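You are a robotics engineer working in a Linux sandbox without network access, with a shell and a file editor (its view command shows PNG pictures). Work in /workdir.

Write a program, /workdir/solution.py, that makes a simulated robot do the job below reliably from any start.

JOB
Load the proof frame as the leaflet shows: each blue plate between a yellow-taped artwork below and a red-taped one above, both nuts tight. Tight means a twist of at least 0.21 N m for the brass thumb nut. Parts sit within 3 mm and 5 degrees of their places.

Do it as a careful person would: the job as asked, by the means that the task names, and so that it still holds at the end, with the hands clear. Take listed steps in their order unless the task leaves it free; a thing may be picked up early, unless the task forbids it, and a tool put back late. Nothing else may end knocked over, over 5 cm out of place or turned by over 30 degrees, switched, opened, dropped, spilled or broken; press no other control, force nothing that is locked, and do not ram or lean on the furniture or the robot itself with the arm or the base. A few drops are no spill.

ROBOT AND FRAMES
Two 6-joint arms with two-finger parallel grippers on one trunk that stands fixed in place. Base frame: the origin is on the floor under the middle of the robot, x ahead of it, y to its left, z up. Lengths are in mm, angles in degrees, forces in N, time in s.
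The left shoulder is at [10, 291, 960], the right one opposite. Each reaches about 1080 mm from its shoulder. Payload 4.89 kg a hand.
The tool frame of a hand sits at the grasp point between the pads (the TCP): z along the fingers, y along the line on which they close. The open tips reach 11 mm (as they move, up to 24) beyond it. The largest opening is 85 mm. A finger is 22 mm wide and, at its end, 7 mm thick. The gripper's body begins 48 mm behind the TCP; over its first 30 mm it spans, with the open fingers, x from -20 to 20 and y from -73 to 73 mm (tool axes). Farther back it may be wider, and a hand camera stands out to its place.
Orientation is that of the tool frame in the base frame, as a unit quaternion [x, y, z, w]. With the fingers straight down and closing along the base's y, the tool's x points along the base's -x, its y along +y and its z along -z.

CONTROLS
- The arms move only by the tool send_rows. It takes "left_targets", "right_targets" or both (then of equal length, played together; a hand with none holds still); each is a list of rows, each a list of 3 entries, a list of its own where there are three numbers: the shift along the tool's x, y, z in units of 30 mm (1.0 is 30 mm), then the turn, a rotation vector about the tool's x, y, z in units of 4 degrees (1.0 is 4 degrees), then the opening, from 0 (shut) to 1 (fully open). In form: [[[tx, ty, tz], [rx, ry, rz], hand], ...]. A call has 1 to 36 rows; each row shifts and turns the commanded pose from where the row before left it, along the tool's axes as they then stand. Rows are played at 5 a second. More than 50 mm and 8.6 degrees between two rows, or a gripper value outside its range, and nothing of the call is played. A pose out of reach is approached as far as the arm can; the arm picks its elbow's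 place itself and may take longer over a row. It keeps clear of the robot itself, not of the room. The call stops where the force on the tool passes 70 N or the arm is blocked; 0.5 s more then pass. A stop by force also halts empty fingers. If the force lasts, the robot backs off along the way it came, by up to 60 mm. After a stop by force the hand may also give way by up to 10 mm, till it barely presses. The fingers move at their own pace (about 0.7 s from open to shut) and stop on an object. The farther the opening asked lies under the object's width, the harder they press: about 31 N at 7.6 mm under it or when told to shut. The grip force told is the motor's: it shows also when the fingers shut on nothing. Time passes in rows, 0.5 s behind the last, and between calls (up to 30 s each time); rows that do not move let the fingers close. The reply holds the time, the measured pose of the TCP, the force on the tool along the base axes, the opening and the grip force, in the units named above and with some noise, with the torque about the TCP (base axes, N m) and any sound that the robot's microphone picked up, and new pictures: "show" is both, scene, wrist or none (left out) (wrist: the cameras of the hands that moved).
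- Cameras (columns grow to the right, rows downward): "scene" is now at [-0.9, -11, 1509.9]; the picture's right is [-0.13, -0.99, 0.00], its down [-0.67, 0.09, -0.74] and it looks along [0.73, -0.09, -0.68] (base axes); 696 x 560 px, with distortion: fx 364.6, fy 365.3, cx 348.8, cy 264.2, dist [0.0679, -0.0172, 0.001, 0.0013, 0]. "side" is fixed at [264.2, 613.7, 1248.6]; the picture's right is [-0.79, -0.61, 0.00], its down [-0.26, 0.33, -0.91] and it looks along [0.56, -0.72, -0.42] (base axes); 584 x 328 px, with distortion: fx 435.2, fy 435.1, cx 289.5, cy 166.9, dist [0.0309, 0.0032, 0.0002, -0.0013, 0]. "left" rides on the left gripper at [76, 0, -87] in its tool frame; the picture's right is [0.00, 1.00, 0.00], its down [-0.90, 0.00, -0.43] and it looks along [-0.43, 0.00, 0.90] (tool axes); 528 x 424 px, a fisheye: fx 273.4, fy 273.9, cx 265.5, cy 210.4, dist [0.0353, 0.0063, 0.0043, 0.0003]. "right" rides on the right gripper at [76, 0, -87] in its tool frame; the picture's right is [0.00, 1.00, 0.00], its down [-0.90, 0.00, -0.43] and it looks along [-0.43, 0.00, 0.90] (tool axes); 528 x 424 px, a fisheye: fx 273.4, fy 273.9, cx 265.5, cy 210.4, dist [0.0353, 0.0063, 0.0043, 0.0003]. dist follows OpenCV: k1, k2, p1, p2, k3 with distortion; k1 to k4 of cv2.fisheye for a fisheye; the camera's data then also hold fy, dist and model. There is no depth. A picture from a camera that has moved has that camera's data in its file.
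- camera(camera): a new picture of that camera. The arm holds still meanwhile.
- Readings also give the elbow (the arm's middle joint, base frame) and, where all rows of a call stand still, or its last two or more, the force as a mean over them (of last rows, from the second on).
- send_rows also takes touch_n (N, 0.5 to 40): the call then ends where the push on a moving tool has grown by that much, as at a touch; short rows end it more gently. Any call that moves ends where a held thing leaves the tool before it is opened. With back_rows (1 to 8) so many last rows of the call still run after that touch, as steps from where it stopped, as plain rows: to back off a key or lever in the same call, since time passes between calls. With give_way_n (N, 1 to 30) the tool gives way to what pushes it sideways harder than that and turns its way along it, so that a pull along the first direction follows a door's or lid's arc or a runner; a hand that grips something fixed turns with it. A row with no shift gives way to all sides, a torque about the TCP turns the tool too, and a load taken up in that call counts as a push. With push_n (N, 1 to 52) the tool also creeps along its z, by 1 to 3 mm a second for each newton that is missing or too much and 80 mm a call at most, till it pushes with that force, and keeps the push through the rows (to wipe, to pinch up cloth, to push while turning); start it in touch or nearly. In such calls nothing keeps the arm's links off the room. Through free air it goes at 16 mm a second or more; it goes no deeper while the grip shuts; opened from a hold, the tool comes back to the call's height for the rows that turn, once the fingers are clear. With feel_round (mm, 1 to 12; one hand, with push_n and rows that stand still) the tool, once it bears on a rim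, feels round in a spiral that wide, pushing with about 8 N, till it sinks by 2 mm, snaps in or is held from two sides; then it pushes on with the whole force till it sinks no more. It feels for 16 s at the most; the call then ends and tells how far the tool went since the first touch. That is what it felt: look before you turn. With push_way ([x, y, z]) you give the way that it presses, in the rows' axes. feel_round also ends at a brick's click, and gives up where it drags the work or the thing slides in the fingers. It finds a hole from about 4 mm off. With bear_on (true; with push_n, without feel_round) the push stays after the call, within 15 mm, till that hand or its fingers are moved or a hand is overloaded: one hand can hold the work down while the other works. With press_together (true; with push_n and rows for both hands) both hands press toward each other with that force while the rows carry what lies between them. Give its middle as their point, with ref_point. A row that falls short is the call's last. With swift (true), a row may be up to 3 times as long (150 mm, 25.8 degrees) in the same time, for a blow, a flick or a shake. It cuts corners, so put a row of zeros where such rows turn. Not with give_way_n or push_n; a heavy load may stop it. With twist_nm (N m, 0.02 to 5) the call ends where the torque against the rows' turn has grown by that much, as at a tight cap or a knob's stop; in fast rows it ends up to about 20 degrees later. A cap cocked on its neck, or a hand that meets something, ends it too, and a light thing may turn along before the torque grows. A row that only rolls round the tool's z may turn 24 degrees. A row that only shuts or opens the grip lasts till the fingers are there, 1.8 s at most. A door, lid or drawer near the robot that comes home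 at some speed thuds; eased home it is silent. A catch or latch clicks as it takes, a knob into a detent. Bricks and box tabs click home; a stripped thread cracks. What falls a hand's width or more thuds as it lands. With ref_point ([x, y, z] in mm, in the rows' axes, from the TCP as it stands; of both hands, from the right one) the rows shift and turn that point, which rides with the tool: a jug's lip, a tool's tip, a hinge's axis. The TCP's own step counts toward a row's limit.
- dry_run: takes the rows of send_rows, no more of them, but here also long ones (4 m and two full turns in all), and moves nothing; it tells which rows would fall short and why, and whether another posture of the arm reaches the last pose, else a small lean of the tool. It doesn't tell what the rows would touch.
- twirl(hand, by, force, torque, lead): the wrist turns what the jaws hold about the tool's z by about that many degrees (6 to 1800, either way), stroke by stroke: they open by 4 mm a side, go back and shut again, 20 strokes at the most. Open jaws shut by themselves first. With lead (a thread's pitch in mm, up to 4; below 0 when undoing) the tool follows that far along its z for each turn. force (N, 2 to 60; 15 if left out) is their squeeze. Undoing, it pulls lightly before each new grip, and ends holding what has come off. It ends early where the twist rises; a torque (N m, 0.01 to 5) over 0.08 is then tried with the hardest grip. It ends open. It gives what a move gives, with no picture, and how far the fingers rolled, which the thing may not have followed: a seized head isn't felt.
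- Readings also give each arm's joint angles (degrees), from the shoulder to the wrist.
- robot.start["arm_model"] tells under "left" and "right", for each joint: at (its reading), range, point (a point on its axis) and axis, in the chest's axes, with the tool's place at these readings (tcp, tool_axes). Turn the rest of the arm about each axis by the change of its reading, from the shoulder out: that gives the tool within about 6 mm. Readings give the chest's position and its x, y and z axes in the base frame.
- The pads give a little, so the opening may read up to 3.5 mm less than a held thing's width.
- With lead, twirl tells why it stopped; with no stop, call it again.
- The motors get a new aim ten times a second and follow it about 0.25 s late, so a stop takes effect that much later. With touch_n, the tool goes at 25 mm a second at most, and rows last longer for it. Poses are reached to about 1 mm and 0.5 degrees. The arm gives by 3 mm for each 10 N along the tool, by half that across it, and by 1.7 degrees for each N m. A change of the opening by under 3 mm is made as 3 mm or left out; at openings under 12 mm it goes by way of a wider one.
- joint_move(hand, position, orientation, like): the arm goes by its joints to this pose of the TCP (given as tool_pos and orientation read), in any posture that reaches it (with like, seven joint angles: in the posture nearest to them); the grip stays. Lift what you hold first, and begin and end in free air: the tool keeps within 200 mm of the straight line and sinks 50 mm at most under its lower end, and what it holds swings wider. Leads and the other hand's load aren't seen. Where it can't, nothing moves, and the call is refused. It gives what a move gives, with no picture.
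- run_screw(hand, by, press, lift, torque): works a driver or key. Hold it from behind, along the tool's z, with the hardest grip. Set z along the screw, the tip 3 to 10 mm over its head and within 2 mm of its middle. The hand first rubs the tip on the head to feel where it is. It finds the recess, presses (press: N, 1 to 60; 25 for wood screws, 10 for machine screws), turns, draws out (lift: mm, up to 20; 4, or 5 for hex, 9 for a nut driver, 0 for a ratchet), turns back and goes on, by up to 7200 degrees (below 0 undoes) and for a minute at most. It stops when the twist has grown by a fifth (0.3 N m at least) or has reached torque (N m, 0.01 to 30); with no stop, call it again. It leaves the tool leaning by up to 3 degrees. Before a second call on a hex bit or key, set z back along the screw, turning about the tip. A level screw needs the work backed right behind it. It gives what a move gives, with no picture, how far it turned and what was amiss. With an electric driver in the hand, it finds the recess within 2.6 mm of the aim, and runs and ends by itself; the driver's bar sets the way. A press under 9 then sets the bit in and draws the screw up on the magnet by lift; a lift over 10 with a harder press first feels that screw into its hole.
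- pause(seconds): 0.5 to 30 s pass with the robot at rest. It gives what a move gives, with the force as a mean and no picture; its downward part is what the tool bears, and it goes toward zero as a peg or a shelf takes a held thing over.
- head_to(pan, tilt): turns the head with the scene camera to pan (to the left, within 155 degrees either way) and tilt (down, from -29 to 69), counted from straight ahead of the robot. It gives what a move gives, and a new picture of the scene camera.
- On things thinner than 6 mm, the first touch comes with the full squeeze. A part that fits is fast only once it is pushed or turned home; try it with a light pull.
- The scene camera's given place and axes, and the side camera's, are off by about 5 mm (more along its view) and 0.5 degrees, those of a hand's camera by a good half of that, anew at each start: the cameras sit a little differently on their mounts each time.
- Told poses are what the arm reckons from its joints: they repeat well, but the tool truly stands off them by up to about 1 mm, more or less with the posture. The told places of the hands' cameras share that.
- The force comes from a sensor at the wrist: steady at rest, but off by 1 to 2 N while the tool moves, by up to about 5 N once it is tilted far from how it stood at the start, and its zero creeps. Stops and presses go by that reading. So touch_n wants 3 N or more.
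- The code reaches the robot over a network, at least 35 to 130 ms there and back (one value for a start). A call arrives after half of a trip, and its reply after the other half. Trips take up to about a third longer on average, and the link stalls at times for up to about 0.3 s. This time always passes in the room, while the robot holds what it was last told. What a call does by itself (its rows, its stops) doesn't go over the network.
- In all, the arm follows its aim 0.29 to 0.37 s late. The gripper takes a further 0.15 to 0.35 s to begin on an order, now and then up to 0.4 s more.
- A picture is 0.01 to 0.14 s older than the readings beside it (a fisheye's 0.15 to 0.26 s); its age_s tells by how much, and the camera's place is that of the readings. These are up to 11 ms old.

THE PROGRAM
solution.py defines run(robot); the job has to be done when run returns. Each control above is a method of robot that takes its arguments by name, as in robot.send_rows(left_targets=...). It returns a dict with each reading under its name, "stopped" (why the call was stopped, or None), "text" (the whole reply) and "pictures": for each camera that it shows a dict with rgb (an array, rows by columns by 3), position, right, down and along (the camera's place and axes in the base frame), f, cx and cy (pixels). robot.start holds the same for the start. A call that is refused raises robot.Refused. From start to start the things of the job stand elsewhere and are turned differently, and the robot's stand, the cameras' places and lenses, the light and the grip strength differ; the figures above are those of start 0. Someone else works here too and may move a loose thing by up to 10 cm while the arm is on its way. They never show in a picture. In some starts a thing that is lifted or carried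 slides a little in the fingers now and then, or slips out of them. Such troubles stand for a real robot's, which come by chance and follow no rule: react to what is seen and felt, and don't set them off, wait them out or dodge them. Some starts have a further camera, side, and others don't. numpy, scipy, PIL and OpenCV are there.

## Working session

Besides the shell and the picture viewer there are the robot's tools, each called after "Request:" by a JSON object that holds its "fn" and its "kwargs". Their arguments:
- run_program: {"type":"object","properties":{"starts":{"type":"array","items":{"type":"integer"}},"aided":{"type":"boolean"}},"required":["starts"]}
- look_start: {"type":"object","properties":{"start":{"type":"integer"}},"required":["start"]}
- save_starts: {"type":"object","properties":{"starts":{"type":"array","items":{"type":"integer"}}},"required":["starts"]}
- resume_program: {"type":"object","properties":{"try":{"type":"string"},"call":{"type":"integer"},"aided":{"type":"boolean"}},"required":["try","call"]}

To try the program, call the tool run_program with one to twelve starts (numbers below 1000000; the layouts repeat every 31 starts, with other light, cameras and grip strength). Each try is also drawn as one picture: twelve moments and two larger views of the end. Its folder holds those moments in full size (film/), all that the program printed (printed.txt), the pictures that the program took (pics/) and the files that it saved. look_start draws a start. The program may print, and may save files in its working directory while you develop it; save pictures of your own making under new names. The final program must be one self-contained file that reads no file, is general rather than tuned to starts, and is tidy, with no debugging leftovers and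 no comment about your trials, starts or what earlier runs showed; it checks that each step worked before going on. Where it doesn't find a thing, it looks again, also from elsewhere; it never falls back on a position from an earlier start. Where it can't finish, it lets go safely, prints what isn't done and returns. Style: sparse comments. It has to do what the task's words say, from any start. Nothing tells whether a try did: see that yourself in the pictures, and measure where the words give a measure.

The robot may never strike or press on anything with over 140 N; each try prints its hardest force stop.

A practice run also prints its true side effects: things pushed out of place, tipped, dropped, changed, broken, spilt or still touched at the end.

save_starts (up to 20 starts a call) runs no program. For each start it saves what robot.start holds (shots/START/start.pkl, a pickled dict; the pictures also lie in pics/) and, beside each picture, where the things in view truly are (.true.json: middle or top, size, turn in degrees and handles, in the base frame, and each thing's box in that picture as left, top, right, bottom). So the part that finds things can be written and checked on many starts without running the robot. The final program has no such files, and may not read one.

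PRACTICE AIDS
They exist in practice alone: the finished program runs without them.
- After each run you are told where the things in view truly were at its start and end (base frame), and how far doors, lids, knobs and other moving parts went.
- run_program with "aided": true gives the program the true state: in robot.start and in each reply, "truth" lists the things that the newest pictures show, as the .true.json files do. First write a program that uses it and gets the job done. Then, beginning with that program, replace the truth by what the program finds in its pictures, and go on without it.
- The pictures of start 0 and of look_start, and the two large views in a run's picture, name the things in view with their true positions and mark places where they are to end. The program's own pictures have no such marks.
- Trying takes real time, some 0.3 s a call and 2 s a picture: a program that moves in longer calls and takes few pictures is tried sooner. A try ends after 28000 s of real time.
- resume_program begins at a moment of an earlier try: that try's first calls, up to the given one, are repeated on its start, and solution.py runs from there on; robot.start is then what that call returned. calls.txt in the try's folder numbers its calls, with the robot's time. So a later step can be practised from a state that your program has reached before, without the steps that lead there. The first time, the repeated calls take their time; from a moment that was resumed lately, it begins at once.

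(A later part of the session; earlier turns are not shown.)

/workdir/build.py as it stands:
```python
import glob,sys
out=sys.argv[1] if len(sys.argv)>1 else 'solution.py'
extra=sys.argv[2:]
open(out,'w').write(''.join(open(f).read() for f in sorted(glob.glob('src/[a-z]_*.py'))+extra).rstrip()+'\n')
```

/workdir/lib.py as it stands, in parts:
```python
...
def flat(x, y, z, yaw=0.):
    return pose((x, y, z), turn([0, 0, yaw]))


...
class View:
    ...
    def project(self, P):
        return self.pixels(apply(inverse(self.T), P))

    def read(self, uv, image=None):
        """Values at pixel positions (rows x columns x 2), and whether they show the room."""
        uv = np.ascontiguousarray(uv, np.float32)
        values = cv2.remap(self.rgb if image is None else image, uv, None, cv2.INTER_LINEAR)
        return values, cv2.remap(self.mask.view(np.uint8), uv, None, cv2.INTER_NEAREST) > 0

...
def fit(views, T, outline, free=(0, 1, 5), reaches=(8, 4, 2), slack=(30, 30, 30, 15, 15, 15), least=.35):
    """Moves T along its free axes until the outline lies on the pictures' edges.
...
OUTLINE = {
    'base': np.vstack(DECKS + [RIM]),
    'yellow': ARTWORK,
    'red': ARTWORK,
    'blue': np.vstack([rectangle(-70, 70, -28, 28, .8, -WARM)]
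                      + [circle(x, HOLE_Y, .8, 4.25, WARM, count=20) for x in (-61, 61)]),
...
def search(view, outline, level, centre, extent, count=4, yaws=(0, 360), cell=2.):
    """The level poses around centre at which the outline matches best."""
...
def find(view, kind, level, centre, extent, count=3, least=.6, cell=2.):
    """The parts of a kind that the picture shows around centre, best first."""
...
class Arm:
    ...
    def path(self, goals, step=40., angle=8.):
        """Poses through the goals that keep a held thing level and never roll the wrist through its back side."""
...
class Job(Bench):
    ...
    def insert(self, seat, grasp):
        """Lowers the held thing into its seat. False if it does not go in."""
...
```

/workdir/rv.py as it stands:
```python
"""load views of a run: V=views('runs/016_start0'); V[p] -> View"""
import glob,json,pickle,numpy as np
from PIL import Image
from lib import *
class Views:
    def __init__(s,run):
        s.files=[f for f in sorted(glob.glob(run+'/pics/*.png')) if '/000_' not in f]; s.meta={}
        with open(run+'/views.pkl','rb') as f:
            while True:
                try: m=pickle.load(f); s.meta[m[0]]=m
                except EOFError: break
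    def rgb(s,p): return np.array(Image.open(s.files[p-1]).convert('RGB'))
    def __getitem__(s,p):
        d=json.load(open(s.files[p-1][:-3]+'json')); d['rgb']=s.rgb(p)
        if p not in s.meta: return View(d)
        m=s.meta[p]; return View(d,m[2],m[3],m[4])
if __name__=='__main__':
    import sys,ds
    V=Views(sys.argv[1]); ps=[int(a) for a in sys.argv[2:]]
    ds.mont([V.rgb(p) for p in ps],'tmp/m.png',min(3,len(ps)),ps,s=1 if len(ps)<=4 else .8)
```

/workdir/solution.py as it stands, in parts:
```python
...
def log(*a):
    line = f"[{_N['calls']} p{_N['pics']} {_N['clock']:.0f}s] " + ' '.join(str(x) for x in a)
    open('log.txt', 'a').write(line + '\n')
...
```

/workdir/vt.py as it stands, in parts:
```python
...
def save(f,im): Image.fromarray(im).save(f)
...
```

```bash
cd /workdir && grep -E "slip|TROUBLE|end" runs/027_start9/log.txt | cut -c1-200; ls runs/027_start9/pics/*.png | wc -l; python - <<'EOF'
import pickle
from rv import *
V=Views('runs/027_start9')
for p,m in V.meta.items(): print(p, m[2][:3,3].round(), m[4], m[5])
EOF
```

```text
[47 p4 94s] slip pin height 42.999987442736824 rows 6 at 0 [847.3 -41.  828.1]
[62 p7 120s] slip pin height 43.00001791595662 rows 11 at 2 [830.   43.2 827.4]
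[77 p10 148s] slip pin height 42.999987442736824 rows 8 at 1 [841.8 -50.8 826.9]
[91 p13 168s] slip pin height 42.999987442736824 rows 13 at 6 [ 864.2 -154.7  828. ]
[143 p20 264s]     TEXT ['left hand out of reach, approached as far as the arm can: row 17 (row 17: joint 3 at its end (1 is at the shoulder); short by 7.0 mm and 4.0 degrees)']
[144 p20 266s]     TEXT ['left hand out of reach, approached as far as the arm can: row 2 (row 2: joint 3 at its end (1 is at the shoulder); short by 4.0 mm and 1.0 degrees)']
[161 p26 297s] end 232 cpu 5
27
3 [749. -58. 849.] 24.4 None
4 [748. -58. 815.] 8.0 pin
5 [792. -46. 929.] 84.8 None
6 [749. -13. 850.] 24.0 None
7 [749. -13. 815.] 8.0 pin
8 [792.  27. 928.] 85.2 None
9 [748.  32. 848.] 24.0 None
10 [749.  32. 814.] 8.0 pin
11 [791. -87. 929.] 85.2 None
12 [751.  77. 850.] 24.4 None
13 [752.  77. 815.] 8.0 pin
14 [ 792. -160.  929.] 85.2 None
15 [ 767. -206.  839.] 49.2 None
16 [ 767. -207.  804.] 31.2 meter
17 [ 711. -264.  834.] 47.2 None
18 [ 711. -264.  799.] 28.4 nut
19 [ 748. -102.  832.] 46.4 None
20 [ 747. -101.  796.] 28.8 nut
21 [812. -66. 948.] 85.2 None
22 [811.  14. 868.] 85.2 None
23 [ 781. -127.  868.] 85.2 None
24 [ 732. -247.  868.] 85.2 None
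25 [841.  13. 848.] 85.2 None
26 [ 782. -207.  839.] 85.2 None
```

```bash
cd /workdir && python rv.py runs/027_start9 21 23 22 25
```

```text
(no output)
```

View /workdir/tmp/m.png

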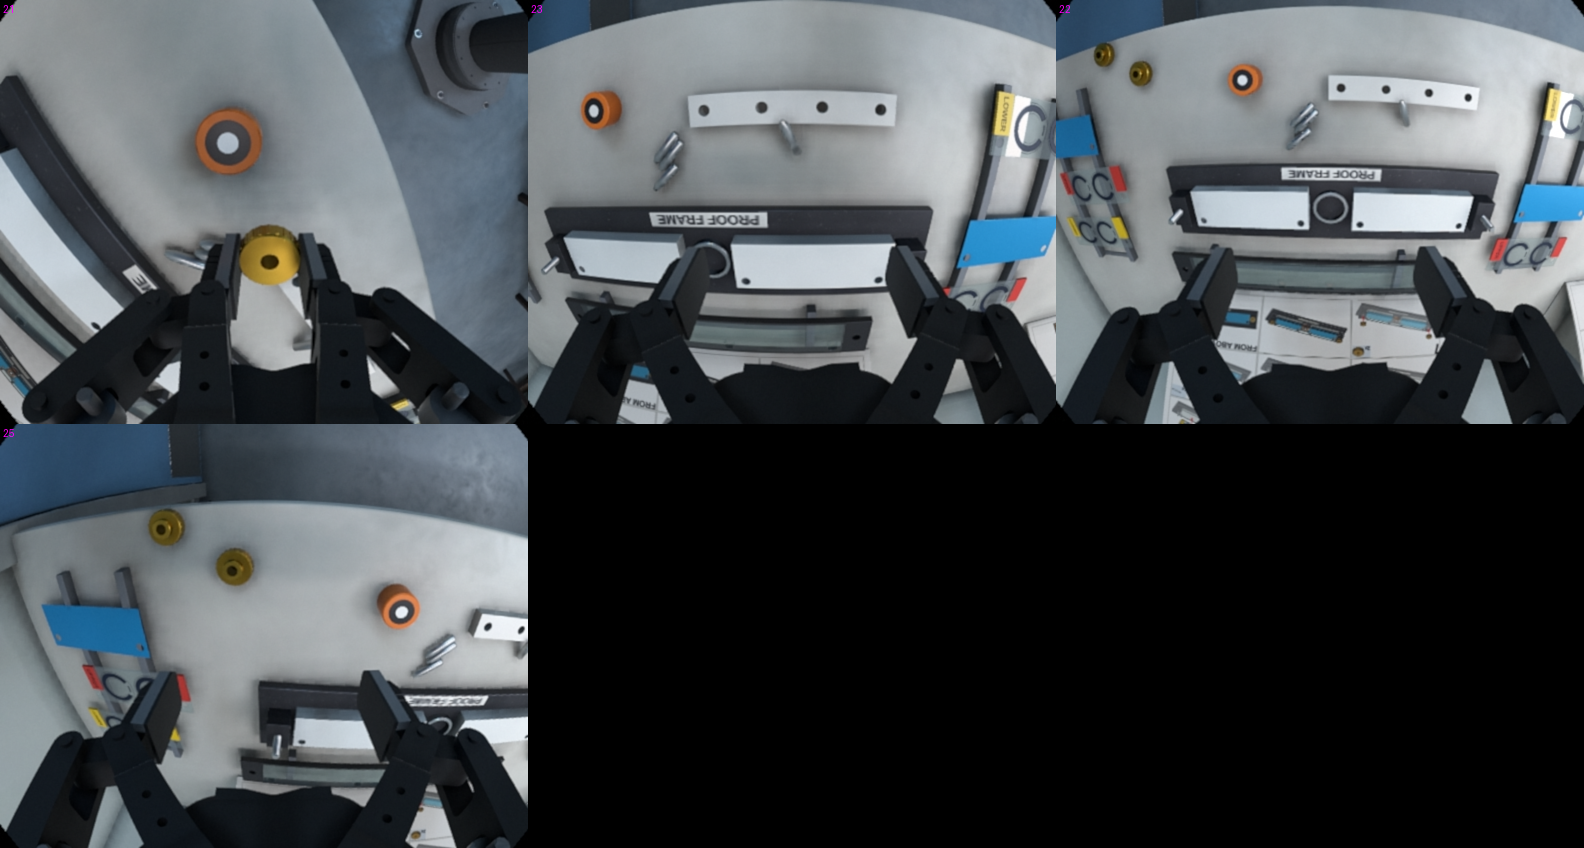

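```bash
cd /workdir && ls runs/027_start9/pics/*.png | head -5 && python - <<'EOF'
import re
s=open('rv.py').read()
s=s.replace("""    def rgb(s,p)""","""        s.files=s.files[len(s.files)-max(s.meta):] if len(s.files)>max(s.meta) else s.files
    def rgb(s,p)""")
open('rv.py','w').write(s)
from rv import *
import cv2
V=Views('runs/027_start9')
tiles=[]
for p,P in ((23,(790,-98,744)),(23,(773,9,751)),(26,(790,-98,744)),(25,(773,9,751)),(6,(749,-13,765)),(24,(715,-288,747)),(7,(749,-13,790)),(21,(790,-98,744))):
    v=V[p]; u=v.project(np.array(P,float)).round().astype(int)
    im=np.pad(V.rgb(p),((60,60),(60,60),(0,0)))[u[1]+10:u[1]+110,u[0]+10:u[0]+110]
    tiles.append(cv2.resize(im,None,fx=3.6,fy=3.6,interpolation=cv2.INTER_CUBIC))
Image.fromarray(np.vstack([np.hstack(tiles[:4]),np.hstack(tiles[4:])])).save('tmp/m.png')
EOF
```

```text
runs/027_start9/pics/045_left.png
runs/027_start9/pics/046_left.png
runs/027_start9/pics/047_right.png
runs/027_start9/pics/051_right.png
runs/027_start9/pics/059_right.png
```

View /workdir/tmp/m.png

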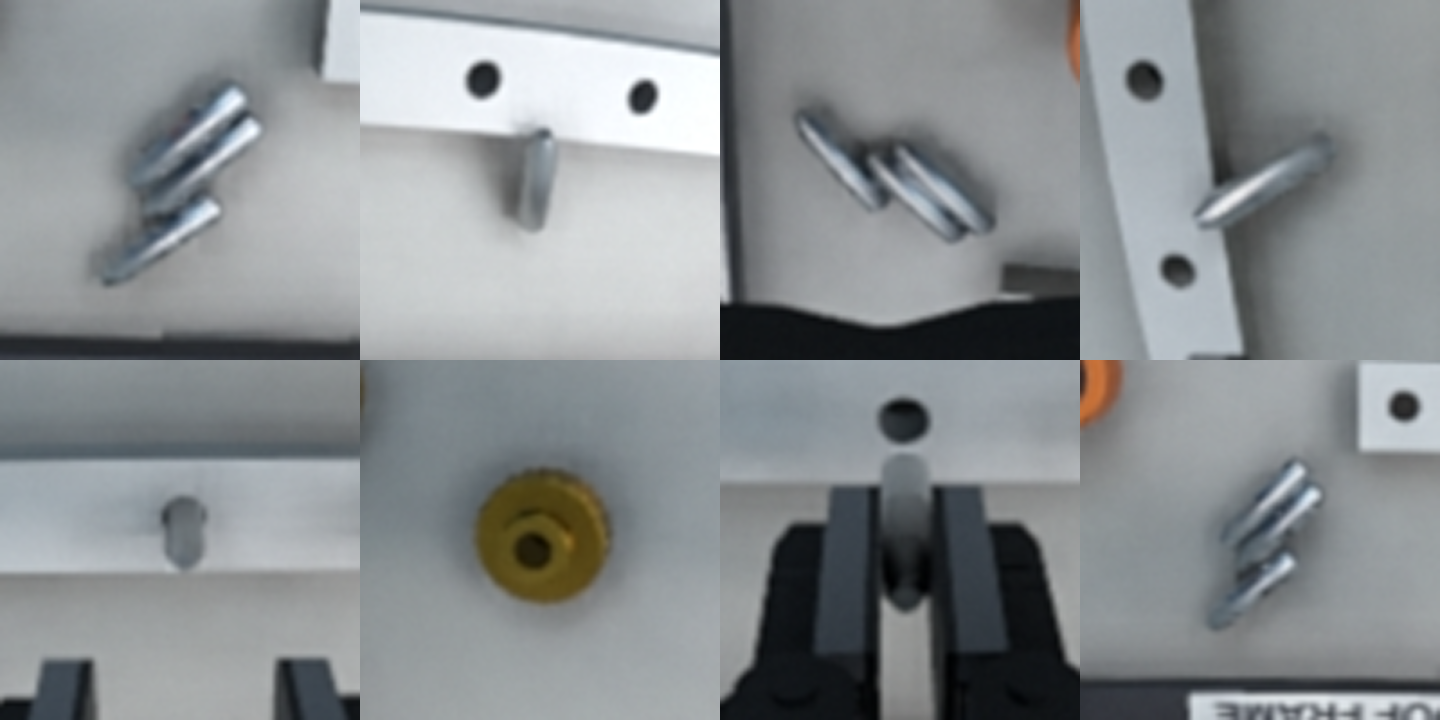

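```bash
cd /workdir && python build.py solution.py && cat lib.py && cat > tmp/t1.py <<'EOF'
import sys; sys.path.insert(0,'.')
from rv import *
import re
for run in ('024_start5','024_start9','024_start1','024_start8'):
    V=Views('runs/'+run); L=open(f'runs/{run}/log.txt').read().split('\n')
    for i,l in enumerate(L[:-1]):
        if '== tighten' in l:
            x=float(re.search(r'\[\s*(-?182)',l[10:]).group(1)); m=re.search(r' p(\d+) .*base True \[(.*)\] y(\S+)',L[i+1])
            if not m: continue
            B=flat(*map(float,m.group(2).split()),float(m.group(3))); v=V[int(m.group(1))]
            out=[]
            for z in (44.5,48.5,52.5):
                T,s=fit([v],B@flat(x,0,z),OUTLINE['nut'],(2,),(6,3,2)); out.append(f'{T[2,3]-B[2,3]:.1f}/{s:.2f}')
            print(run,x,m.group(1),out)
V=Views('runs/027_start9')
for p in (21,23,24,26):
    print(p,[(T[:3,3].round(1),round(s,2)) for T,s in find(V[p],'nut',739.5,(700,-300),80,4,.3)])
EOF
python tmp/t1.py
```

```text
"""Loads the proof frame: meter, pins, artworks and plates, lid, thumb nuts."""
import collections
import contextlib
import copy
import functools
import heapq
import itertools
import math

import cv2
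import numpy as np
from scipy import ndimage
from scipy.optimize import least_squares, nnls
from scipy.spatial.transform import Rotation

HANDS = ('left', 'right')
SIDE = {'left': 1, 'right': -1}
SHOULDER = {hand: np.array([60., 420. * SIDE[hand], 960.]) for hand in HANDS}
BENCH = 740.
UP = np.array([0., 0., 1.])
DOWN = np.diag([-1., 1., -1.])


# ---------------------------------------------------------------- geometry

def turn(vector):
    return Rotation.from_rotvec(vector, degrees=True).as_matrix()


def turn_vector(R):
    return Rotation.from_matrix(R).as_rotvec(degrees=True)


def pose(p=(0, 0, 0), R=np.eye(3)):
    T = np.eye(4)
    T[:3, :3], T[:3, 3] = R, p
    return T


def flat(x, y, z, yaw=0.):
    return pose((x, y, z), turn([0, 0, yaw]))


def yaw_of(T):
    return np.degrees(np.arctan2(T[1, 0], T[0, 0]))


def tilt_of(T):
    return np.degrees(np.arccos(np.clip(T[2, 2], -1, 1)))


def wrap(angle):
    return (angle + 180) % 360 - 180


def apply(T, P):
    return np.asarray(P, float) @ T[:3, :3].T + T[:3, 3]


def inverse(T):
    return pose(-T[:3, :3].T @ T[:3, 3], T[:3, :3].T)


def nudge(T, step):
    """T shifted and turned along its own axes."""
    return T @ pose(step[:3], turn(step[3:6]))


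def shifted(T, offset):
    return pose(T[:3, 3] + offset, T[:3, :3])


def raised(T, height):
    return shifted(T, height * UP)


def norm(v):
    return np.linalg.norm(v, axis=-1)


def apart(A, B):
    return norm(A[:2, 3] - B[:2, 3])


# ---------------------------------------------------------------- pictures

def tip_length(opening):
    """How far the fingertips reach beyond the TCP."""
    return np.interp(opening, [0, 15, 29, 40, 56, 70, 85], [23.8, 24.2, 23.5, 22.5, 19.8, 16.2, 10.9])


def gripper_blocks(opening):
    """The gripper as blocks (the four corners of one end, then of the other) in the tool frame."""
    tip, w = tip_length(opening), opening / 2

    def block(*levels):
        return [(sx * x, y, z) for x, ys, z in levels for sx in (-1, 1) for y in ys]

    blocks = [block((15, (-38, 38), -56), (37, (-38, 38), -70)), block((37, (-38, 38), -70), (38, (-42, 42), -140))]
    for s in (-1, 1):
        blocks.append(block((11, (s * w, s * (w + 7)), tip), (11, (s * w, s * (w + 7)), tip - 18)))
        blocks.append(block((11, (s * w, s * (w + 7)), tip - 18), (14, (s * w, s * (w + 22)), tip - 40)))
        blocks.append(block((16, (s * (w + 1), s * (w + 24)), tip - 41), (20, (s * 10, s * (45 + w * .6)), -66)))
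    return [np.array(b, float) for b in blocks]


class View:
    """A picture, the pose of its camera and the pixels that show the room."""

    def __init__(self, picture, tool=None, mount=None, opening=85):
        self.f = np.array([picture['f'], picture['fy']])
        self.centre = np.array([picture['cx'], picture['cy']])
        self.dist = np.array(picture['dist'], float)
        self.fisheye = picture['model'] == 'fisheye'
        self.tool = tool
        self.T = camera_pose(picture) if tool is None else tool @ mount
        rgb = picture['rgb'].astype(np.float32)
        v, u = np.indices(rgb.shape[:2])
        self.mask = np.hypot(u - self.centre[0], v - self.centre[1]) < .575 * rgb.shape[1]
        self.mask[:3], self.mask[-3:], self.mask[:, :3], self.mask[:, -3:] = False, False, False, False
        if tool is not None:
            self.mask = self.without([apply(tool, block) for block in gripper_blocks(opening)], 4).mask
        self.rgb = rgb / self.white(rgb)

    def without(self, blocks, margin=2):
        """This view with blocks blanked out."""
        hidden = np.zeros(self.mask.shape, np.uint8)
        for corners in blocks:
            steps = np.linspace(0, 1, 2 + int(np.ptp(corners, axis=0).max() / 20))
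            for pair in zip(steps, steps[1:]):
                piece = np.vstack([corners[:4] + s * (corners[4:] - corners[:4]) for s in pair])
                uv = self.project((piece[:, None] + piece[None]).reshape(-1, 3) / 2)
                cv2.fillConvexPoly(hidden, cv2.convexHull(uv.round().astype(np.int32)), 1)
        view = copy.copy(self)
        view.mask = self.mask & (cv2.dilate(hidden, np.ones((2 * margin + 1,) * 2, np.uint8)) == 0)
        return view

    def white(self, rgb):
        """The colour of the pale surfaces, which make up most of a picture."""
        seen = rgb[self.mask][::7] + 1
        level = seen.mean(1)
        pale = (level > np.percentile(level, 45)) & (np.ptp(seen, axis=1) < .35 * level)
        return np.median(seen[pale] if pale.sum() > 50 else seen, axis=0)

    def pixels(self, c):
        d = self.dist
        if self.fisheye:
            r = np.hypot(c[..., 0], c[..., 1]) + 1e-9
            a = np.arctan2(r, c[..., 2])
            q = a * a
            xy = c[..., :2] * (a * (1 + q * (d[0] + q * (d[1] + q * (d[2] + q * d[3])))) / r)[..., None]
        else:
            x, y = np.moveaxis(np.clip(c[..., :2] / np.maximum(c[..., 2:], 1), -1.7, 1.7), -1, 0)
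            q = x * x + y * y
            k = 1 + q * (d[0] + q * (d[1] + q * d[4]))
            xy = np.stack([x * k + 2 * d[2] * x * y + d[3] * (q + 2 * x * x),
                           y * k + 2 * d[3] * x * y + d[2] * (q + 2 * y * y)], -1)
        return xy * self.f + self.centre

    def project(self, P):
        return self.pixels(apply(inverse(self.T), P))

    def read(self, uv, image=None):
        """Values at pixel positions (rows x columns x 2), and whether they show the room."""
        uv = np.ascontiguousarray(uv, np.float32)
        values = cv2.remap(self.rgb if image is None else image, uv, None, cv2.INTER_LINEAR)
        return values, cv2.remap(self.mask.view(np.uint8), uv, None, cv2.INTER_NEAREST) > 0

    def colours(self, P):
        values, seen = self.read(self.project(P)[None])
        return values[0], seen[0]


def camera_pose(picture):
    axes = np.array([picture['right'], picture['down'], picture['along']], float).T
    return pose(picture['position'], Rotation.from_matrix(axes).as_matrix())


# ---------------------------------------------------------------- fitting outlines

# An outline is an array with a row for each edge point: place (3), outward normal (3),
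# colour weights that are higher inside than outside (3), height of the wall below (or, if negative, above) the edge.
BRIGHT = np.array([1., 1., 1.]) / 3
DARK = -BRIGHT


def line(a, b, tone, wall=0., step=3.):
    """An edge from a to b with the inside on its left."""
    a, b = np.array(a, float), np.array(b, float)
    n = max(2, int(norm(b - a) / step))
    P = a + np.linspace(1.5, norm(b - a) - 1.5, n)[:, None] * (b - a) / norm(b - a)
    out = np.cross(b - a, UP) / norm(b - a)
    return np.hstack([P, np.tile(np.r_[out, tone, wall], (n, 1))])


def rectangle(x0, x1, y0, y1, z, tone, wall=0., step=3.):
    corners = [(x0, y0, z), (x1, y0, z), (x1, y1, z), (x0, y1, z)]
    return np.vstack([line(a, b, tone, wall, step) for a, b in zip(corners, corners[1:] + corners[:1])])


def circle(x, y, z, r, tone, wall=0., count=24, span=(0, 360)):
    a = np.radians(np.linspace(*span, count, endpoint=False))
    out = np.stack([np.cos(a), np.sin(a), 0 * a], 1)
    return np.hstack([[x, y, z] + r * out, out, np.tile(np.r_[tone, wall], (count, 1))])


def trace(view, T, outline):
    """The outline in the picture: pixels, directions along and out, and which edges stand clear of their walls."""
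    P, out = outline[:, :3], outline[:, 3:6]
    uv = view.project(apply(T, P))
    along = view.project(apply(T, P + np.cross(UP, out) * .2)) - uv
    along /= norm(along)[:, None] + 1e-9
    normal = along[:, ::-1] * [1, -1]
    normal *= np.sign(((view.project(apply(T, P + out * .2)) - uv) * normal).sum(1))[:, None]
    wall = ((view.project(apply(T, P - UP * outline[:, 9:10])) - uv) * normal).sum(1)
    return uv, along, normal, (wall < .4) | ((wall > 3.5) & (outline[:, 6:9].sum(1) > .5))


def find_edges(view, T, outline, reach, least=.025):
    """Where the outline's edges are in the picture: rows used, pixels, normals, and how many were in view."""
    uv, along, normal, clear = trace(view, T, outline)
    offsets = np.arange(-reach - 1.5, reach + 1.6, .5)
    grid = uv[:, None] + offsets[:, None] * normal[:, None]
    strips = [view.read(grid + k * along[:, None]) for k in (-1, 0, 1)]
    profile = sum((values * outline[:, None, 6:9]).sum(2) for values, _ in strips) / 3
    middle = len(offsets) // 2
    seen = clear & strips[1][1][:, middle - 3:middle + 4].all(1)
    slope = -ndimage.gaussian_filter1d(profile, 1.3, axis=1, order=1, mode='nearest') * 2
    slope[~ndimage.binary_erosion(strips[1][1], np.ones((1, 5)), border_value=1)] = 0
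    peaks = (slope[:, 1:-1] >= slope[:, :-2]) & (slope[:, 1:-1] > slope[:, 2:])
    merit = np.where(peaks, slope[:, 1:-1], 0) * np.exp(-(offsets[1:-1] / (reach + 1)) ** 2)
    best = merit.argmax(1) + 1
    rows = np.arange(len(outline))
    a, b, c = (slope[rows, best + k] for k in (-1, 0, 1))
    shift = offsets[best] + .25 * (a - c) / np.minimum(a - 2 * b + c, -1e-9)
    used = seen & (merit.max(1) > 0) & (b > least)
    return used, (uv + shift[:, None] * normal)[used], normal[used], seen.sum()


def fit(views, T, outline, free=(0, 1, 5), reaches=(8, 4, 2), slack=(30, 30, 30, 15, 15, 15), least=.35):
    """Moves T along its free axes until the outline lies on the pictures' edges.

    Returns the pose and the share of the edge points in view that agree with it."""
    free, start = list(free), T
    slack = np.array(slack, float)[free]

    def moved(x):
        step = np.zeros(6)
        step[free] = x
        return nudge(start, step)

    x, share = np.zeros(len(free)), 0.
    for reach in reaches:
        found = [(v, *find_edges(v, moved(x), outline, reach)) for v in views]

        def misfit(x):
            T = moved(x)
            return np.concatenate([((v.project(apply(T, outline[used, :3])) - uv) * normal).sum(1)
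                                   for v, used, uv, normal, _ in found] + [x / slack])

        result = least_squares(misfit, x, loss='cauchy', f_scale=reach / 5, max_nfev=15)
        x = result.x
        in_view = sum(f[4] for f in found)
        share = (np.abs(result.fun[:-len(x)]) < .8).sum() / max(in_view, least * len(outline))
    return moved(x), share


def calibrate(views, mount, T, outline):
    """Fits the camera's mount on the hand together with the pose of a level thing seen from several sides."""
    slack = np.array([4, 4, 3, .4, .4, .4, 30, 30, 2, 15])

    def moved(x):
        for v in views:
            v.T = v.tool @ nudge(mount, x)
        return nudge(T, [*x[6:9], 0, 0, x[9]])

    x = np.zeros(10)
    found = [(v, *find_edges(v, fit([v], T, outline, reaches=(16, 8, 4))[0], outline, 3)) for v in views]
    for reach in (20, 6, 3, 2):
        if reach < 20:
            found = [(v, *find_edges(v, moved(x), outline, reach)) for v in views]

        def misfit(x):
            thing = moved(x)
            return np.concatenate([((v.project(apply(thing, outline[used, :3])) - uv) * normal).sum(1)
                                   for v, used, uv, normal, _ in found] + [x / slack])

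        result = least_squares(misfit, x, loss='cauchy', f_scale=reach / 5, max_nfev=15)
        x = result.x
    return nudge(mount, x), moved(x), (np.abs(result.fun) < .8).sum() / max(sum(f[4] for f in found), 200)


# ---------------------------------------------------------------- the parts

# A part's frame lies under its middle: x along its length, y toward its register holes.
PEDESTALS = (-95., 95.)
PIN_HOLES = (-156., -34., 34., 156.)
STUDS = (-182., 182.)
SOCKETS = (-67.5, -22.5, 22.5, 67.5)
HOLE_Y, FLOOR, DECK, STUD_TOP, RAIL_TOP = 16., 12.5, 29., 61., 14.
LAYERS = ('yellow', 'blue', 'red')
SIZE = {'yellow': (140, 56, 3), 'blue': (140, 56, 1), 'red': (140, 56, 3), 'lid': (394, 56, 8),
        'pin': (8, 8, 34), 'meter': (31.5, 31.5, 21), 'nut': (28.5, 28.5, 15)}
ROUND = ('pin', 'meter', 'nut')
NAME = {'yellow': 'yellow-taped artwork', 'blue': 'blue plate', 'red': 'red-taped artwork', 'lid': 'lid',
        'pin': 'register pin', 'meter': 'light meter', 'nut': 'thumb nut'}

WARM = np.array([.55, 0, -.55])
DECKS = [np.vstack([rectangle(x - 70.1, x + 70.1, -24.1, 24.1, DECK, BRIGHT, 16)]
                   + [circle(x + side, HOLE_Y, DECK, 3.9, DARK, -18) for side in (-61, 61)]) for x in PEDESTALS]
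RIM = np.vstack([rectangle(-204.9, 204.9, -47.9, 47.9, 11.9, DARK, 12, 5),
                 rectangle(-203.9, 203.9, -47.4, 47.4, 1.9, DARK, -10, 5),
                 rectangle(-55.2, 55.2, -46.1, -31.8, 13.3, BRIGHT, step=2)])
ARTWORK = np.vstack([rectangle(x - 9.1, x + 9.1, -28.3, 9.1, 2.7, WARM) for x in (-61.1, 61.1)]
                    + [circle(x, 0, 3, r, tone, span=(-135, 145))
                       for x in (-25.5, 25.5) for r, tone in ((21.9, DARK), (16.2, BRIGHT))])
OUTLINE = {
    'base': np.vstack(DECKS + [RIM]),
    'yellow': ARTWORK,
    'red': ARTWORK,
    'blue': np.vstack([rectangle(-70, 70, -28, 28, .8, -WARM)]
                      + [circle(x, HOLE_Y, .8, 4.25, WARM, count=20) for x in (-61, 61)]),
    'lid': np.vstack([rectangle(-196.8, 196.8, -28.1, 28.1, z, DARK, wall, 4) for z, wall in ((8, 8), (.3, -8))]
                     + [circle(x, 0, 8, 4.5, DARK, count=12) for x in STUDS]),
    'nut': np.vstack([circle(0, 0, 15, 14.05, WARM, 10, 36), circle(0, 0, 5.2, 14.05, WARM, -10, 36),
                      circle(0, 0, 15, 4.1, DARK, count=12)]),
    'meter': np.vstack([circle(0, 0, 20.2, 15.75, WARM, 20, 36), circle(0, 0, 1, 15.75, WARM, -20, 36),
                        circle(0, 0, 21.2, 10.8, -WARM), circle(0, 0, 21.2, 5.1, BRIGHT, count=16)]),
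    'holder': np.vstack([rectangle(-79.8, 79.8, -12.45, 12.45, 12.1, BRIGHT, 12)]
                        + [circle(x, 0, 12.1, 4.6, DARK, -22) for x in SOCKETS]),
    'rack': np.vstack([rectangle(-140, 140, y - 5.1, y + 5.1, z, DARK, wall, 4)
                       for y in (-40, 40) for z, wall in ((RAIL_TOP, 14), (.3, -14))]
                      + [line((x, -y, z), (x, y, z), DARK, wall, 2)
                         for x, y in ((132, -30), (138, 30)) for z, wall in ((6, 6), (.3, -6))]),
}

# Solid shapes, as boxes (x0, x1, y0, y1, z0, z1).
SOLID = {kind: [(-l / 2, l / 2, -w / 2, w / 2, 0, h)] for kind, (l, w, h) in SIZE.items()}
SOLID['base'] = ([(-205, 205, -48, 48, 0, 13), (-20, 20, -20, 20, 0, 21)]
                 + [(x - 70, x + 70, -24, 24, 0, DECK) for x in PEDESTALS]
                 + [(x - 12, x + 12, -20, 20, 0, 35) for x in STUDS] + [(x - 4, x + 4, -4, 4, 0, STUD_TOP) for x in STUDS])
SOLID['rack'] = [(-140, 140, y - 5, y + 5, 0, RAIL_TOP) for y in (-40, 40)] + [(131, 139, -35, 35, 0, 6)]
SOLID['stand'] = [(x - 5, x + 5, -42, 42, 0, RAIL_TOP) for x in (-130, 130)] + [(-125, 125, -5, 5, 0, 6)]
SOLID['holder'] = [(-80, 80, -12.5, 12.5, 0, 12)]
SOLID['leaflet'] = [(-215, 215, 0, 330, -40, 0)]
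< truncated lines 346-1194 >
...llow = slidable and tilt_of(thing.T) < 3
        first, second = (self.to_rest, self.to_seat) if shallow else (self.to_seat, self.to_rest)
        grasp = first(thing, seat) or second(thing, seat)
        if grasp or not slidable:
            return grasp
        if thing.kind == 'blue' and np.isinf(self.front):
            self.find_front()
            return self.plan(thing, seat)
        return self.to_slide(thing)

    def inspect(self, thing, plan):
        """Measures a thing from close by, with the hand that is to take it."""
        arm = self.use(plan.hand if plan else self.nearest_hand(thing.T[:3, 3]))
        if thing.kind == 'lid':
            views = [self.look_from(apply(thing.T, (x, 0, 0)) + (-25, 0, 115), most_lean=30) for x in (-110, 110)]
            self.check_base(views)
        elif not isinstance(plan, Grasp):
            views = [self.look_from(thing.T[:3, 3] + (-20, 0, 130), most_lean=30)]
        else:
            self.travel(raised(plan.tool, 65), plan.opening)
            views = [arm.look()]
        target = self.holder if thing.kind == 'pin' else thing
        T, share = refit(views, target.kind, target.T)
        if share < .6:
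            for T, _ in find(views[0], target.kind, target.T[2, 3], target.T[:2, 3], 30, least=.5)[:1]:
                T, share = refit(views, target.kind, T)
        if share < .6:
            if thing.kind != 'pin':
                self.loose.remove(thing)
            raise Trouble(f'the {NAME[thing.kind]} is not where it was')
        if thing.kind == 'pin':
            for pin in self.known('pin'):
                pin.T = T @ inverse(target.T) @ pin.T
        target.T = facing_its_holes(views, T) if thing.kind == 'lid' else T

    def touch_bench(self, T):
        """Sets the fingertips down on the bench, which they should meet at the tool pose T."""
        if self.arm.feel(raised(T, 4), 5, 4) or not self.arm.feel(raised(T, -5), 3, 1):
            raise Trouble('the bench is not felt where it should be')

    def push(self, thing, push):
        arm = self.use(push.hand)
        self.travel(raised(push.tools[0], CLEAR_LIFT), 0)
        self.touch_bench(push.tools[0])
        glide = (arm.T - push.tools[0])[2, 3] - .5
        way = [raised(T, glide) for T in push.tools]
        arm.play(arm.path(way, 7.5, 5.) + way[-1:], touch_n=12)
        thing.T = push.goal
        self.follow(raised(arm.aim, CLEAR_LIFT))

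    def pinch_off_bench(self, grasp, width):
        """Closes the jaws with their tips gliding on the bench."""
        arm = self.arm

        def growth(opening):
            return tip_length(max(opening, width)) - tip_length(grasp.opening)

        self.touch_bench(nudge(grasp.tool, [0, 0, growth(width), 0, 0, 0]))
        openings = np.repeat(np.arange(grasp.opening, width - 4, -3.2), 3)
        arm.play([nudge(raised(arm.aim, .5), [0, 0, -growth(opening), 0, 0, 0]) for opening in openings], openings)

    def approach(self, thing, seat):
        """Looks at a thing, and slides it if need be, till there is a grasp for it."""
        looked_with = None
        for _ in range(25):
            plan = self.plan(thing, seat)
            if looked_with and not plan:
                break
            if plan and plan.hand == looked_with:
                if isinstance(plan, Grasp):
                    return plan
                self.push(thing, plan)
            self.inspect(thing, plan)
            looked_with = self.arm.hand
        raise Trouble(f'there is no way to take the {NAME[thing.kind]}')

    def take(self, thing, seat):
        """Grips a thing and lifts it."""
        grasp = self.approach(thing, seat)
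        arm, width = self.use(grasp.hand), SIZE[thing.kind][1]
        self.travel(raised(grasp.tool, CLEAR_LIFT), grasp.opening)
        if apply(grasp.tool, gripper_points(round(width)))[:, 2].min() < arm.level + 1.5 and grasp.tool[0, 3] > self.front:
            self.pinch_off_bench(grasp, width)
        elif arm.feel(grasp.tool, 5, 4):
            raise Trouble(f'something is in the way at the {NAME[thing.kind]}')
        arm.grip(0, 5)
        if abs(arm.opening - width) > 4:
            raise Trouble(f'the grip missed the {NAME[thing.kind]}')
        # The jaws centre the thing; along them it stays where it was.
        slip = (inverse(grasp.tool) @ arm.T)[:3, 3] * [1, 0, 1]
        arm.held, arm.hold = thing, grasp.hold @ pose(slip)
        self.loose.remove(thing)
        self.follow(raised(arm.aim, 15), touch_n=12)
        self.follow(raised(arm.aim, 15), rest=2)
        self.check_hold()

    def check_hold(self):
        """Measures how the held thing lies in the fingers. Returns the picture."""
        arm, kind = self.arm, self.arm.held.kind
        if abs(arm.opening - SIZE[kind][1]) > 5:
            raise Trouble(f'the {NAME[kind]} slipped out')
        view = arm.look()
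        if kind in LAYERS:
            T, share = max((refit([view], kind, arm.carried(), reaches) for reaches in ((8, 4, 2), (30, 16, 8, 4, 2))),
                           key=lambda f: f[1])
            if share > .55:
                arm.hold = inverse(T) @ arm.T
        return view

    def release(self):
        arm = self.arm
        thing, thing.T = arm.held, arm.carried()
        arm.grip(arm.opening + 10, 5)
        arm.held = None
        self.loose.append(thing)
        self.follow(raised(arm.aim, 65), rest=2)

    def set_aside(self, seat):
        arm = self.arm
        grasp = self.to_rest(arm.held, seat, hands=[arm.hand], holding=True)
        if not grasp:
            raise Trouble(f'there is no room for the {NAME[arm.held.kind]}')
        tool = grasp.goal @ (arm.hold if arm.held.kind in ROUND else levelled(arm.hold))
        self.travel(raised(tool, CLEAR_LIFT))
        arm.feel(raised(tool, -10), 4, 2)
        thing = arm.held
        self.release()
        thing.T = flat(*thing.T[:2, 3], grasp.goal[2, 3], yaw_of(thing.T))

    def insert(self, seat, grasp):
        """Lowers the held thing into its seat. False if it does not go in."""
        arm, kind = self.arm, self.arm.held.kind
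        seat = inverse(self.base.T) @ grasp.goal

        def goal():
            return self.base.T @ seat @ arm.hold

        def height():
            return (arm.T - goal())[2, 3]

        self.travel(raised(goal(), CLEAR_LIFT))
        for spiral in (3.5, 6, 10):
            if not self.check_base([self.check_hold()]):
                self.find_base()
                self.travel(raised(goal(), CLEAR_LIFT))
            if not self.to_seat(arm.held, seat, hands=[arm.hand], holding=True):
                return False
            self.follow(raised(goal(), 29), rest=2)
            arm.feel(raised(goal(), -3), 4.5, 2)
            if height() > (ENGAGED[kind] if kind in LAYERS else 2):
                arm.press(9, feel_round=spiral)
            if height() < ENGAGED[kind] and abs(arm.opening - SIZE[kind][1]) < 5:
                return True
            self.follow(raised(arm.aim, CLEAR_LIFT - height()))
            self.follow(raised(goal(), CLEAR_LIFT), rest=2)
        return False

    def lies_right(self, thing, seat):
        """Whether a part that has just been let go is seen in its seat."""
        T = self.base.T @ seat
        if thing.kind == 'pin':
            return True
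        if thing.kind == 'lid':
            view = self.look_from(T[:3, 3] + (-50, 0, 155))
            T, share = fit([view], T, OUTLINE['lid'], (0, 1, 2, 4, 5))
        else:
            T, share = refit([self.arm.look()], thing.kind, T)
        error = inverse(self.base.T @ seat) @ T
        if share > .5:
            thing.T = T
        ends = apply(error, [(x * SIZE[thing.kind][0], 0, 0) for x in (-.43, .43)])
        return share > .5 and norm(error[:2, 3]) < 2.5 and ends[:, 2].max() < 5.5

    def open_seats(self, kind):
        filled = [seat for other, seat in self.seated if other == kind]
        return [seat for seat in SEATS[kind] if all(apart(seat, other) > 1 for other in filled)]

    def bring(self, kind):
        """Brings one part to its seat, or a step nearer to it."""
        seats = self.open_seats(kind)
        if len(self.known(kind)) < len(seats):
            self.sweep(kind, self.last_seen)
        end = max if self.arm.hand == 'left' else min
        thing = end(self.known(kind), key=lambda thing: thing.T[1, 3])
        seat = end(seats, key=lambda seat: (self.base.T @ seat)[1, 3])
        self.last_seen = thing.T[:3, 3]
        self.take(thing, seat)
        grasp = self.to_seat(thing, seat, hands=[self.arm.hand], holding=True)
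        if not (grasp and self.insert(seat, grasp)):
            self.set_aside(seat)
            return
        self.release()
        if not self.lies_right(thing, seat):
            raise Trouble(f'the {NAME[kind]} is not in its seat')
        self.loose.remove(thing)
        self.seated.append((kind, seat))

    def recover(self):
        """Frees the hand after a trouble and looks round afresh."""
        arm = self.arm
        if arm.held and abs(arm.opening - SIZE[arm.held.kind][1]) < 5:
            self.set_aside(self.open_seats(arm.held.kind)[0])
        else:
            if arm.held:
                self.last_seen = arm.T[:3, 3]
            arm.held = None
            if arm.asked < arm.opening - 2 or arm.opening < 5:
                arm.grip(arm.opening + 10, 5)
        self.scan(self.look_from(np.r_[self.last_seen[:2] + (-40, 0), arm.level + 210], most_lean=10))

    def attempt(self, step, *arguments):
        """Runs a step. After a trouble it puts things in order for the next attempt."""
        for action in (functools.partial(step, *arguments), self.recover):
            try:
                return action()
            except (Trouble, self.robot.Refused) as trouble:
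                print(f'Trying again: {trouble}')

    def load(self):
        for kind in SEATS:
            self.last_seen = self.base.T[:3, 3] - (100, 0, 0)
            for _ in range(len(SEATS[kind]) + ATTEMPTS):
                if self.open_seats(kind):
                    self.attempt(self.bring, kind)
            if self.open_seats(kind):
                raise Trouble(f'a {NAME[kind]} would not go into its seat')
        for _ in range(ATTEMPTS):
            for seat in self.slack_nuts()[:1]:
                self.attempt(self.tighten, seat)

    def slack_nuts(self):
        slack = [seat for seat in SEATS['nut'] if all(apart(seat, other) > 1 for other in self.tight)]
        return sorted(slack, key=lambda seat: apart(self.base.T @ seat, self.arm.T))

    def left_to_do(self):
        parts = [f'{len(self.open_seats(kind))} x {NAME[kind]}' for kind in SEATS if self.open_seats(kind)]
        return parts + [f'tightening {len(self.slack_nuts())} x thumb nut'] * bool(self.slack_nuts())

    def over_nut(self, seat):
        """The hand, and its most upright pose, for turning a nut."""
        p = apply(self.base.T @ seat, (0, 0, 4.5 + tip_length(SIZE['nut'][1])))
        for lean in range(12):
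            for hand in self.hands():
                back = (SHOULDER[hand] - p)[:2]
                T = nudge(hand_pose(p - 18 * UP, 0, lean * back / norm(back)), [0, 0, -18, 0, 0, 0])
                if spare_reach(hand, T, 12) > 3:
                    return hand, T
        raise Trouble('a stud is out of reach')

    def tighten(self, seat):
        """Runs a nut down and proves its twist."""
        hand, T = self.over_nut(seat)
        arm = self.use(hand)
        self.travel(raised(T, CLEAR_LIFT), 44)
        self.check_base([arm.look()])
        hand, T = self.over_nut(seat)
        self.follow(raised(T, 20), rest=1)
        if arm.feel(T, 5, 4):
            raise Trouble('something is in the way at a thumb nut')
        home = T[2, 3] - seat[2, 3] + NUT_HOME
        for _ in range(8):
            arm.command('twirl', hand=hand, by=1080, lead=1.25, torque=.2)
            arm.asked = arm.opening
            if arm.stopped or arm.T[2, 3] < home + 1:
                T = raised(T, max(arm.T[2, 3], home) - T[2, 3])
                arm.move(T, rest=1)
                twist = self.wrench()
                if twist > TIGHT:
                    self.tight.append(seat)
                    return
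        raise Trouble('a thumb nut does not get tight')

    def wrench(self):
        """Turns the nut with the hardest grip. Returns the twist that it bore."""
        arm = self.arm
        arm.grip(0, 6)
        if abs(arm.opening - SIZE['nut'][1]) > 4:
            raise Trouble('the thumb nut is not on its stud')
        rest = arm.moment @ arm.T[:3, 2]
        twist = 0.
        for _ in range(6):
            arm.play([nudge(arm.aim, [0, 0, 0, 0, 0, 2 * k]) for k in range(1, 6)])
            twist = max(twist, rest - arm.moment @ arm.T[:3, 2])
            if twist > .32:
                break
        arm.grip(44, 5)
        return twist

    def clear(self):
        """Lets go of whatever is held and takes the hands away."""
        arm = self.arm
        with contextlib.suppress(Trouble, self.robot.Refused):
            if arm.held:
                self.set_aside(self.open_seats(arm.held.kind)[0])
        with contextlib.suppress(Trouble, self.robot.Refused):
            if arm.held:
                arm.feel(raised(arm.aim, arm.level - 5 - arm.lowest(arm.aim)))
                self.release()
            self.travel(PARKED[arm.hand], 85)


def run(robot):
    job = Job(robot)
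    try:
        job.survey()
        job.load()
    except (Trouble, robot.Refused) as trouble:
        print(f'Stopped: {trouble}')
    job.clear()
    to_do = job.left_to_do()
    print('Not done: ' + ', '.join(to_do) if to_do else 'The frame is loaded and both nuts are tight.')
024_start5 -182.0 71 ['51.0/0.72', '51.0/0.72', '51.0/0.72']
024_start5 182.0 73 ['51.6/0.80', '51.6/0.80', '51.6/0.80']
024_start5 -182.0 74 ['44.1/0.48', '44.1/0.48', '44.1/0.46']
024_start5 -182.0 76 ['43.9/0.58', '43.9/0.58', '43.9/0.56']
024_start5 -182.0 78 ['44.1/0.54', '44.1/0.54', '44.1/0.54']
024_start5 -182.0 80 ['44.0/0.54', '43.9/0.54', '43.9/0.54']
024_start5 -182.0 82 ['44.1/0.50', '44.2/0.52', '44.2/0.50']
024_start5 -182.0 84 ['44.4/0.56', '44.5/0.56', '44.5/0.58']
024_start9 -182.0 73 ['51.2/0.69', '51.2/0.67', '51.2/0.69']
024_start9 182.0 74 ['52.1/0.80', '52.1/0.80', '52.1/0.80']
024_start1 182.0 72 ['51.3/0.71', '51.3/0.71', '51.3/0.71']
024_start1 -182.0 73 ['51.9/0.77', '51.9/0.77', '51.9/0.77']
024_start8 -182.0 74 ['51.4/0.76', '51.4/0.76', '51.4/0.76']
024_start8 182.0 75 ['51.7/0.82', '51.7/0.82', '51.7/0.82']
21 [(array([ 715.4, -285.9,  739.5]), np.float64(0.64)), (array([ 682. , -339.6,  739.5]), np.float64(0.41))]
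23 [(array([ 714.9, -285.1,  739.5]), np.float64(0.46)), (array([ 681.5, -339.1,  739.5]), np.float64(0.42))]
24 [(array([ 680.3, -343.5,  739.5]), np.float64(0.57)), (array([ 713.6, -287.8,  739.5]), np.float64(0.56))]
26 [(array([ 715.5, -288.4,  739.5]), np.float64(0.68)), (array([ 683.1, -342.2,  739.5]), np.float64(0.49))]
```

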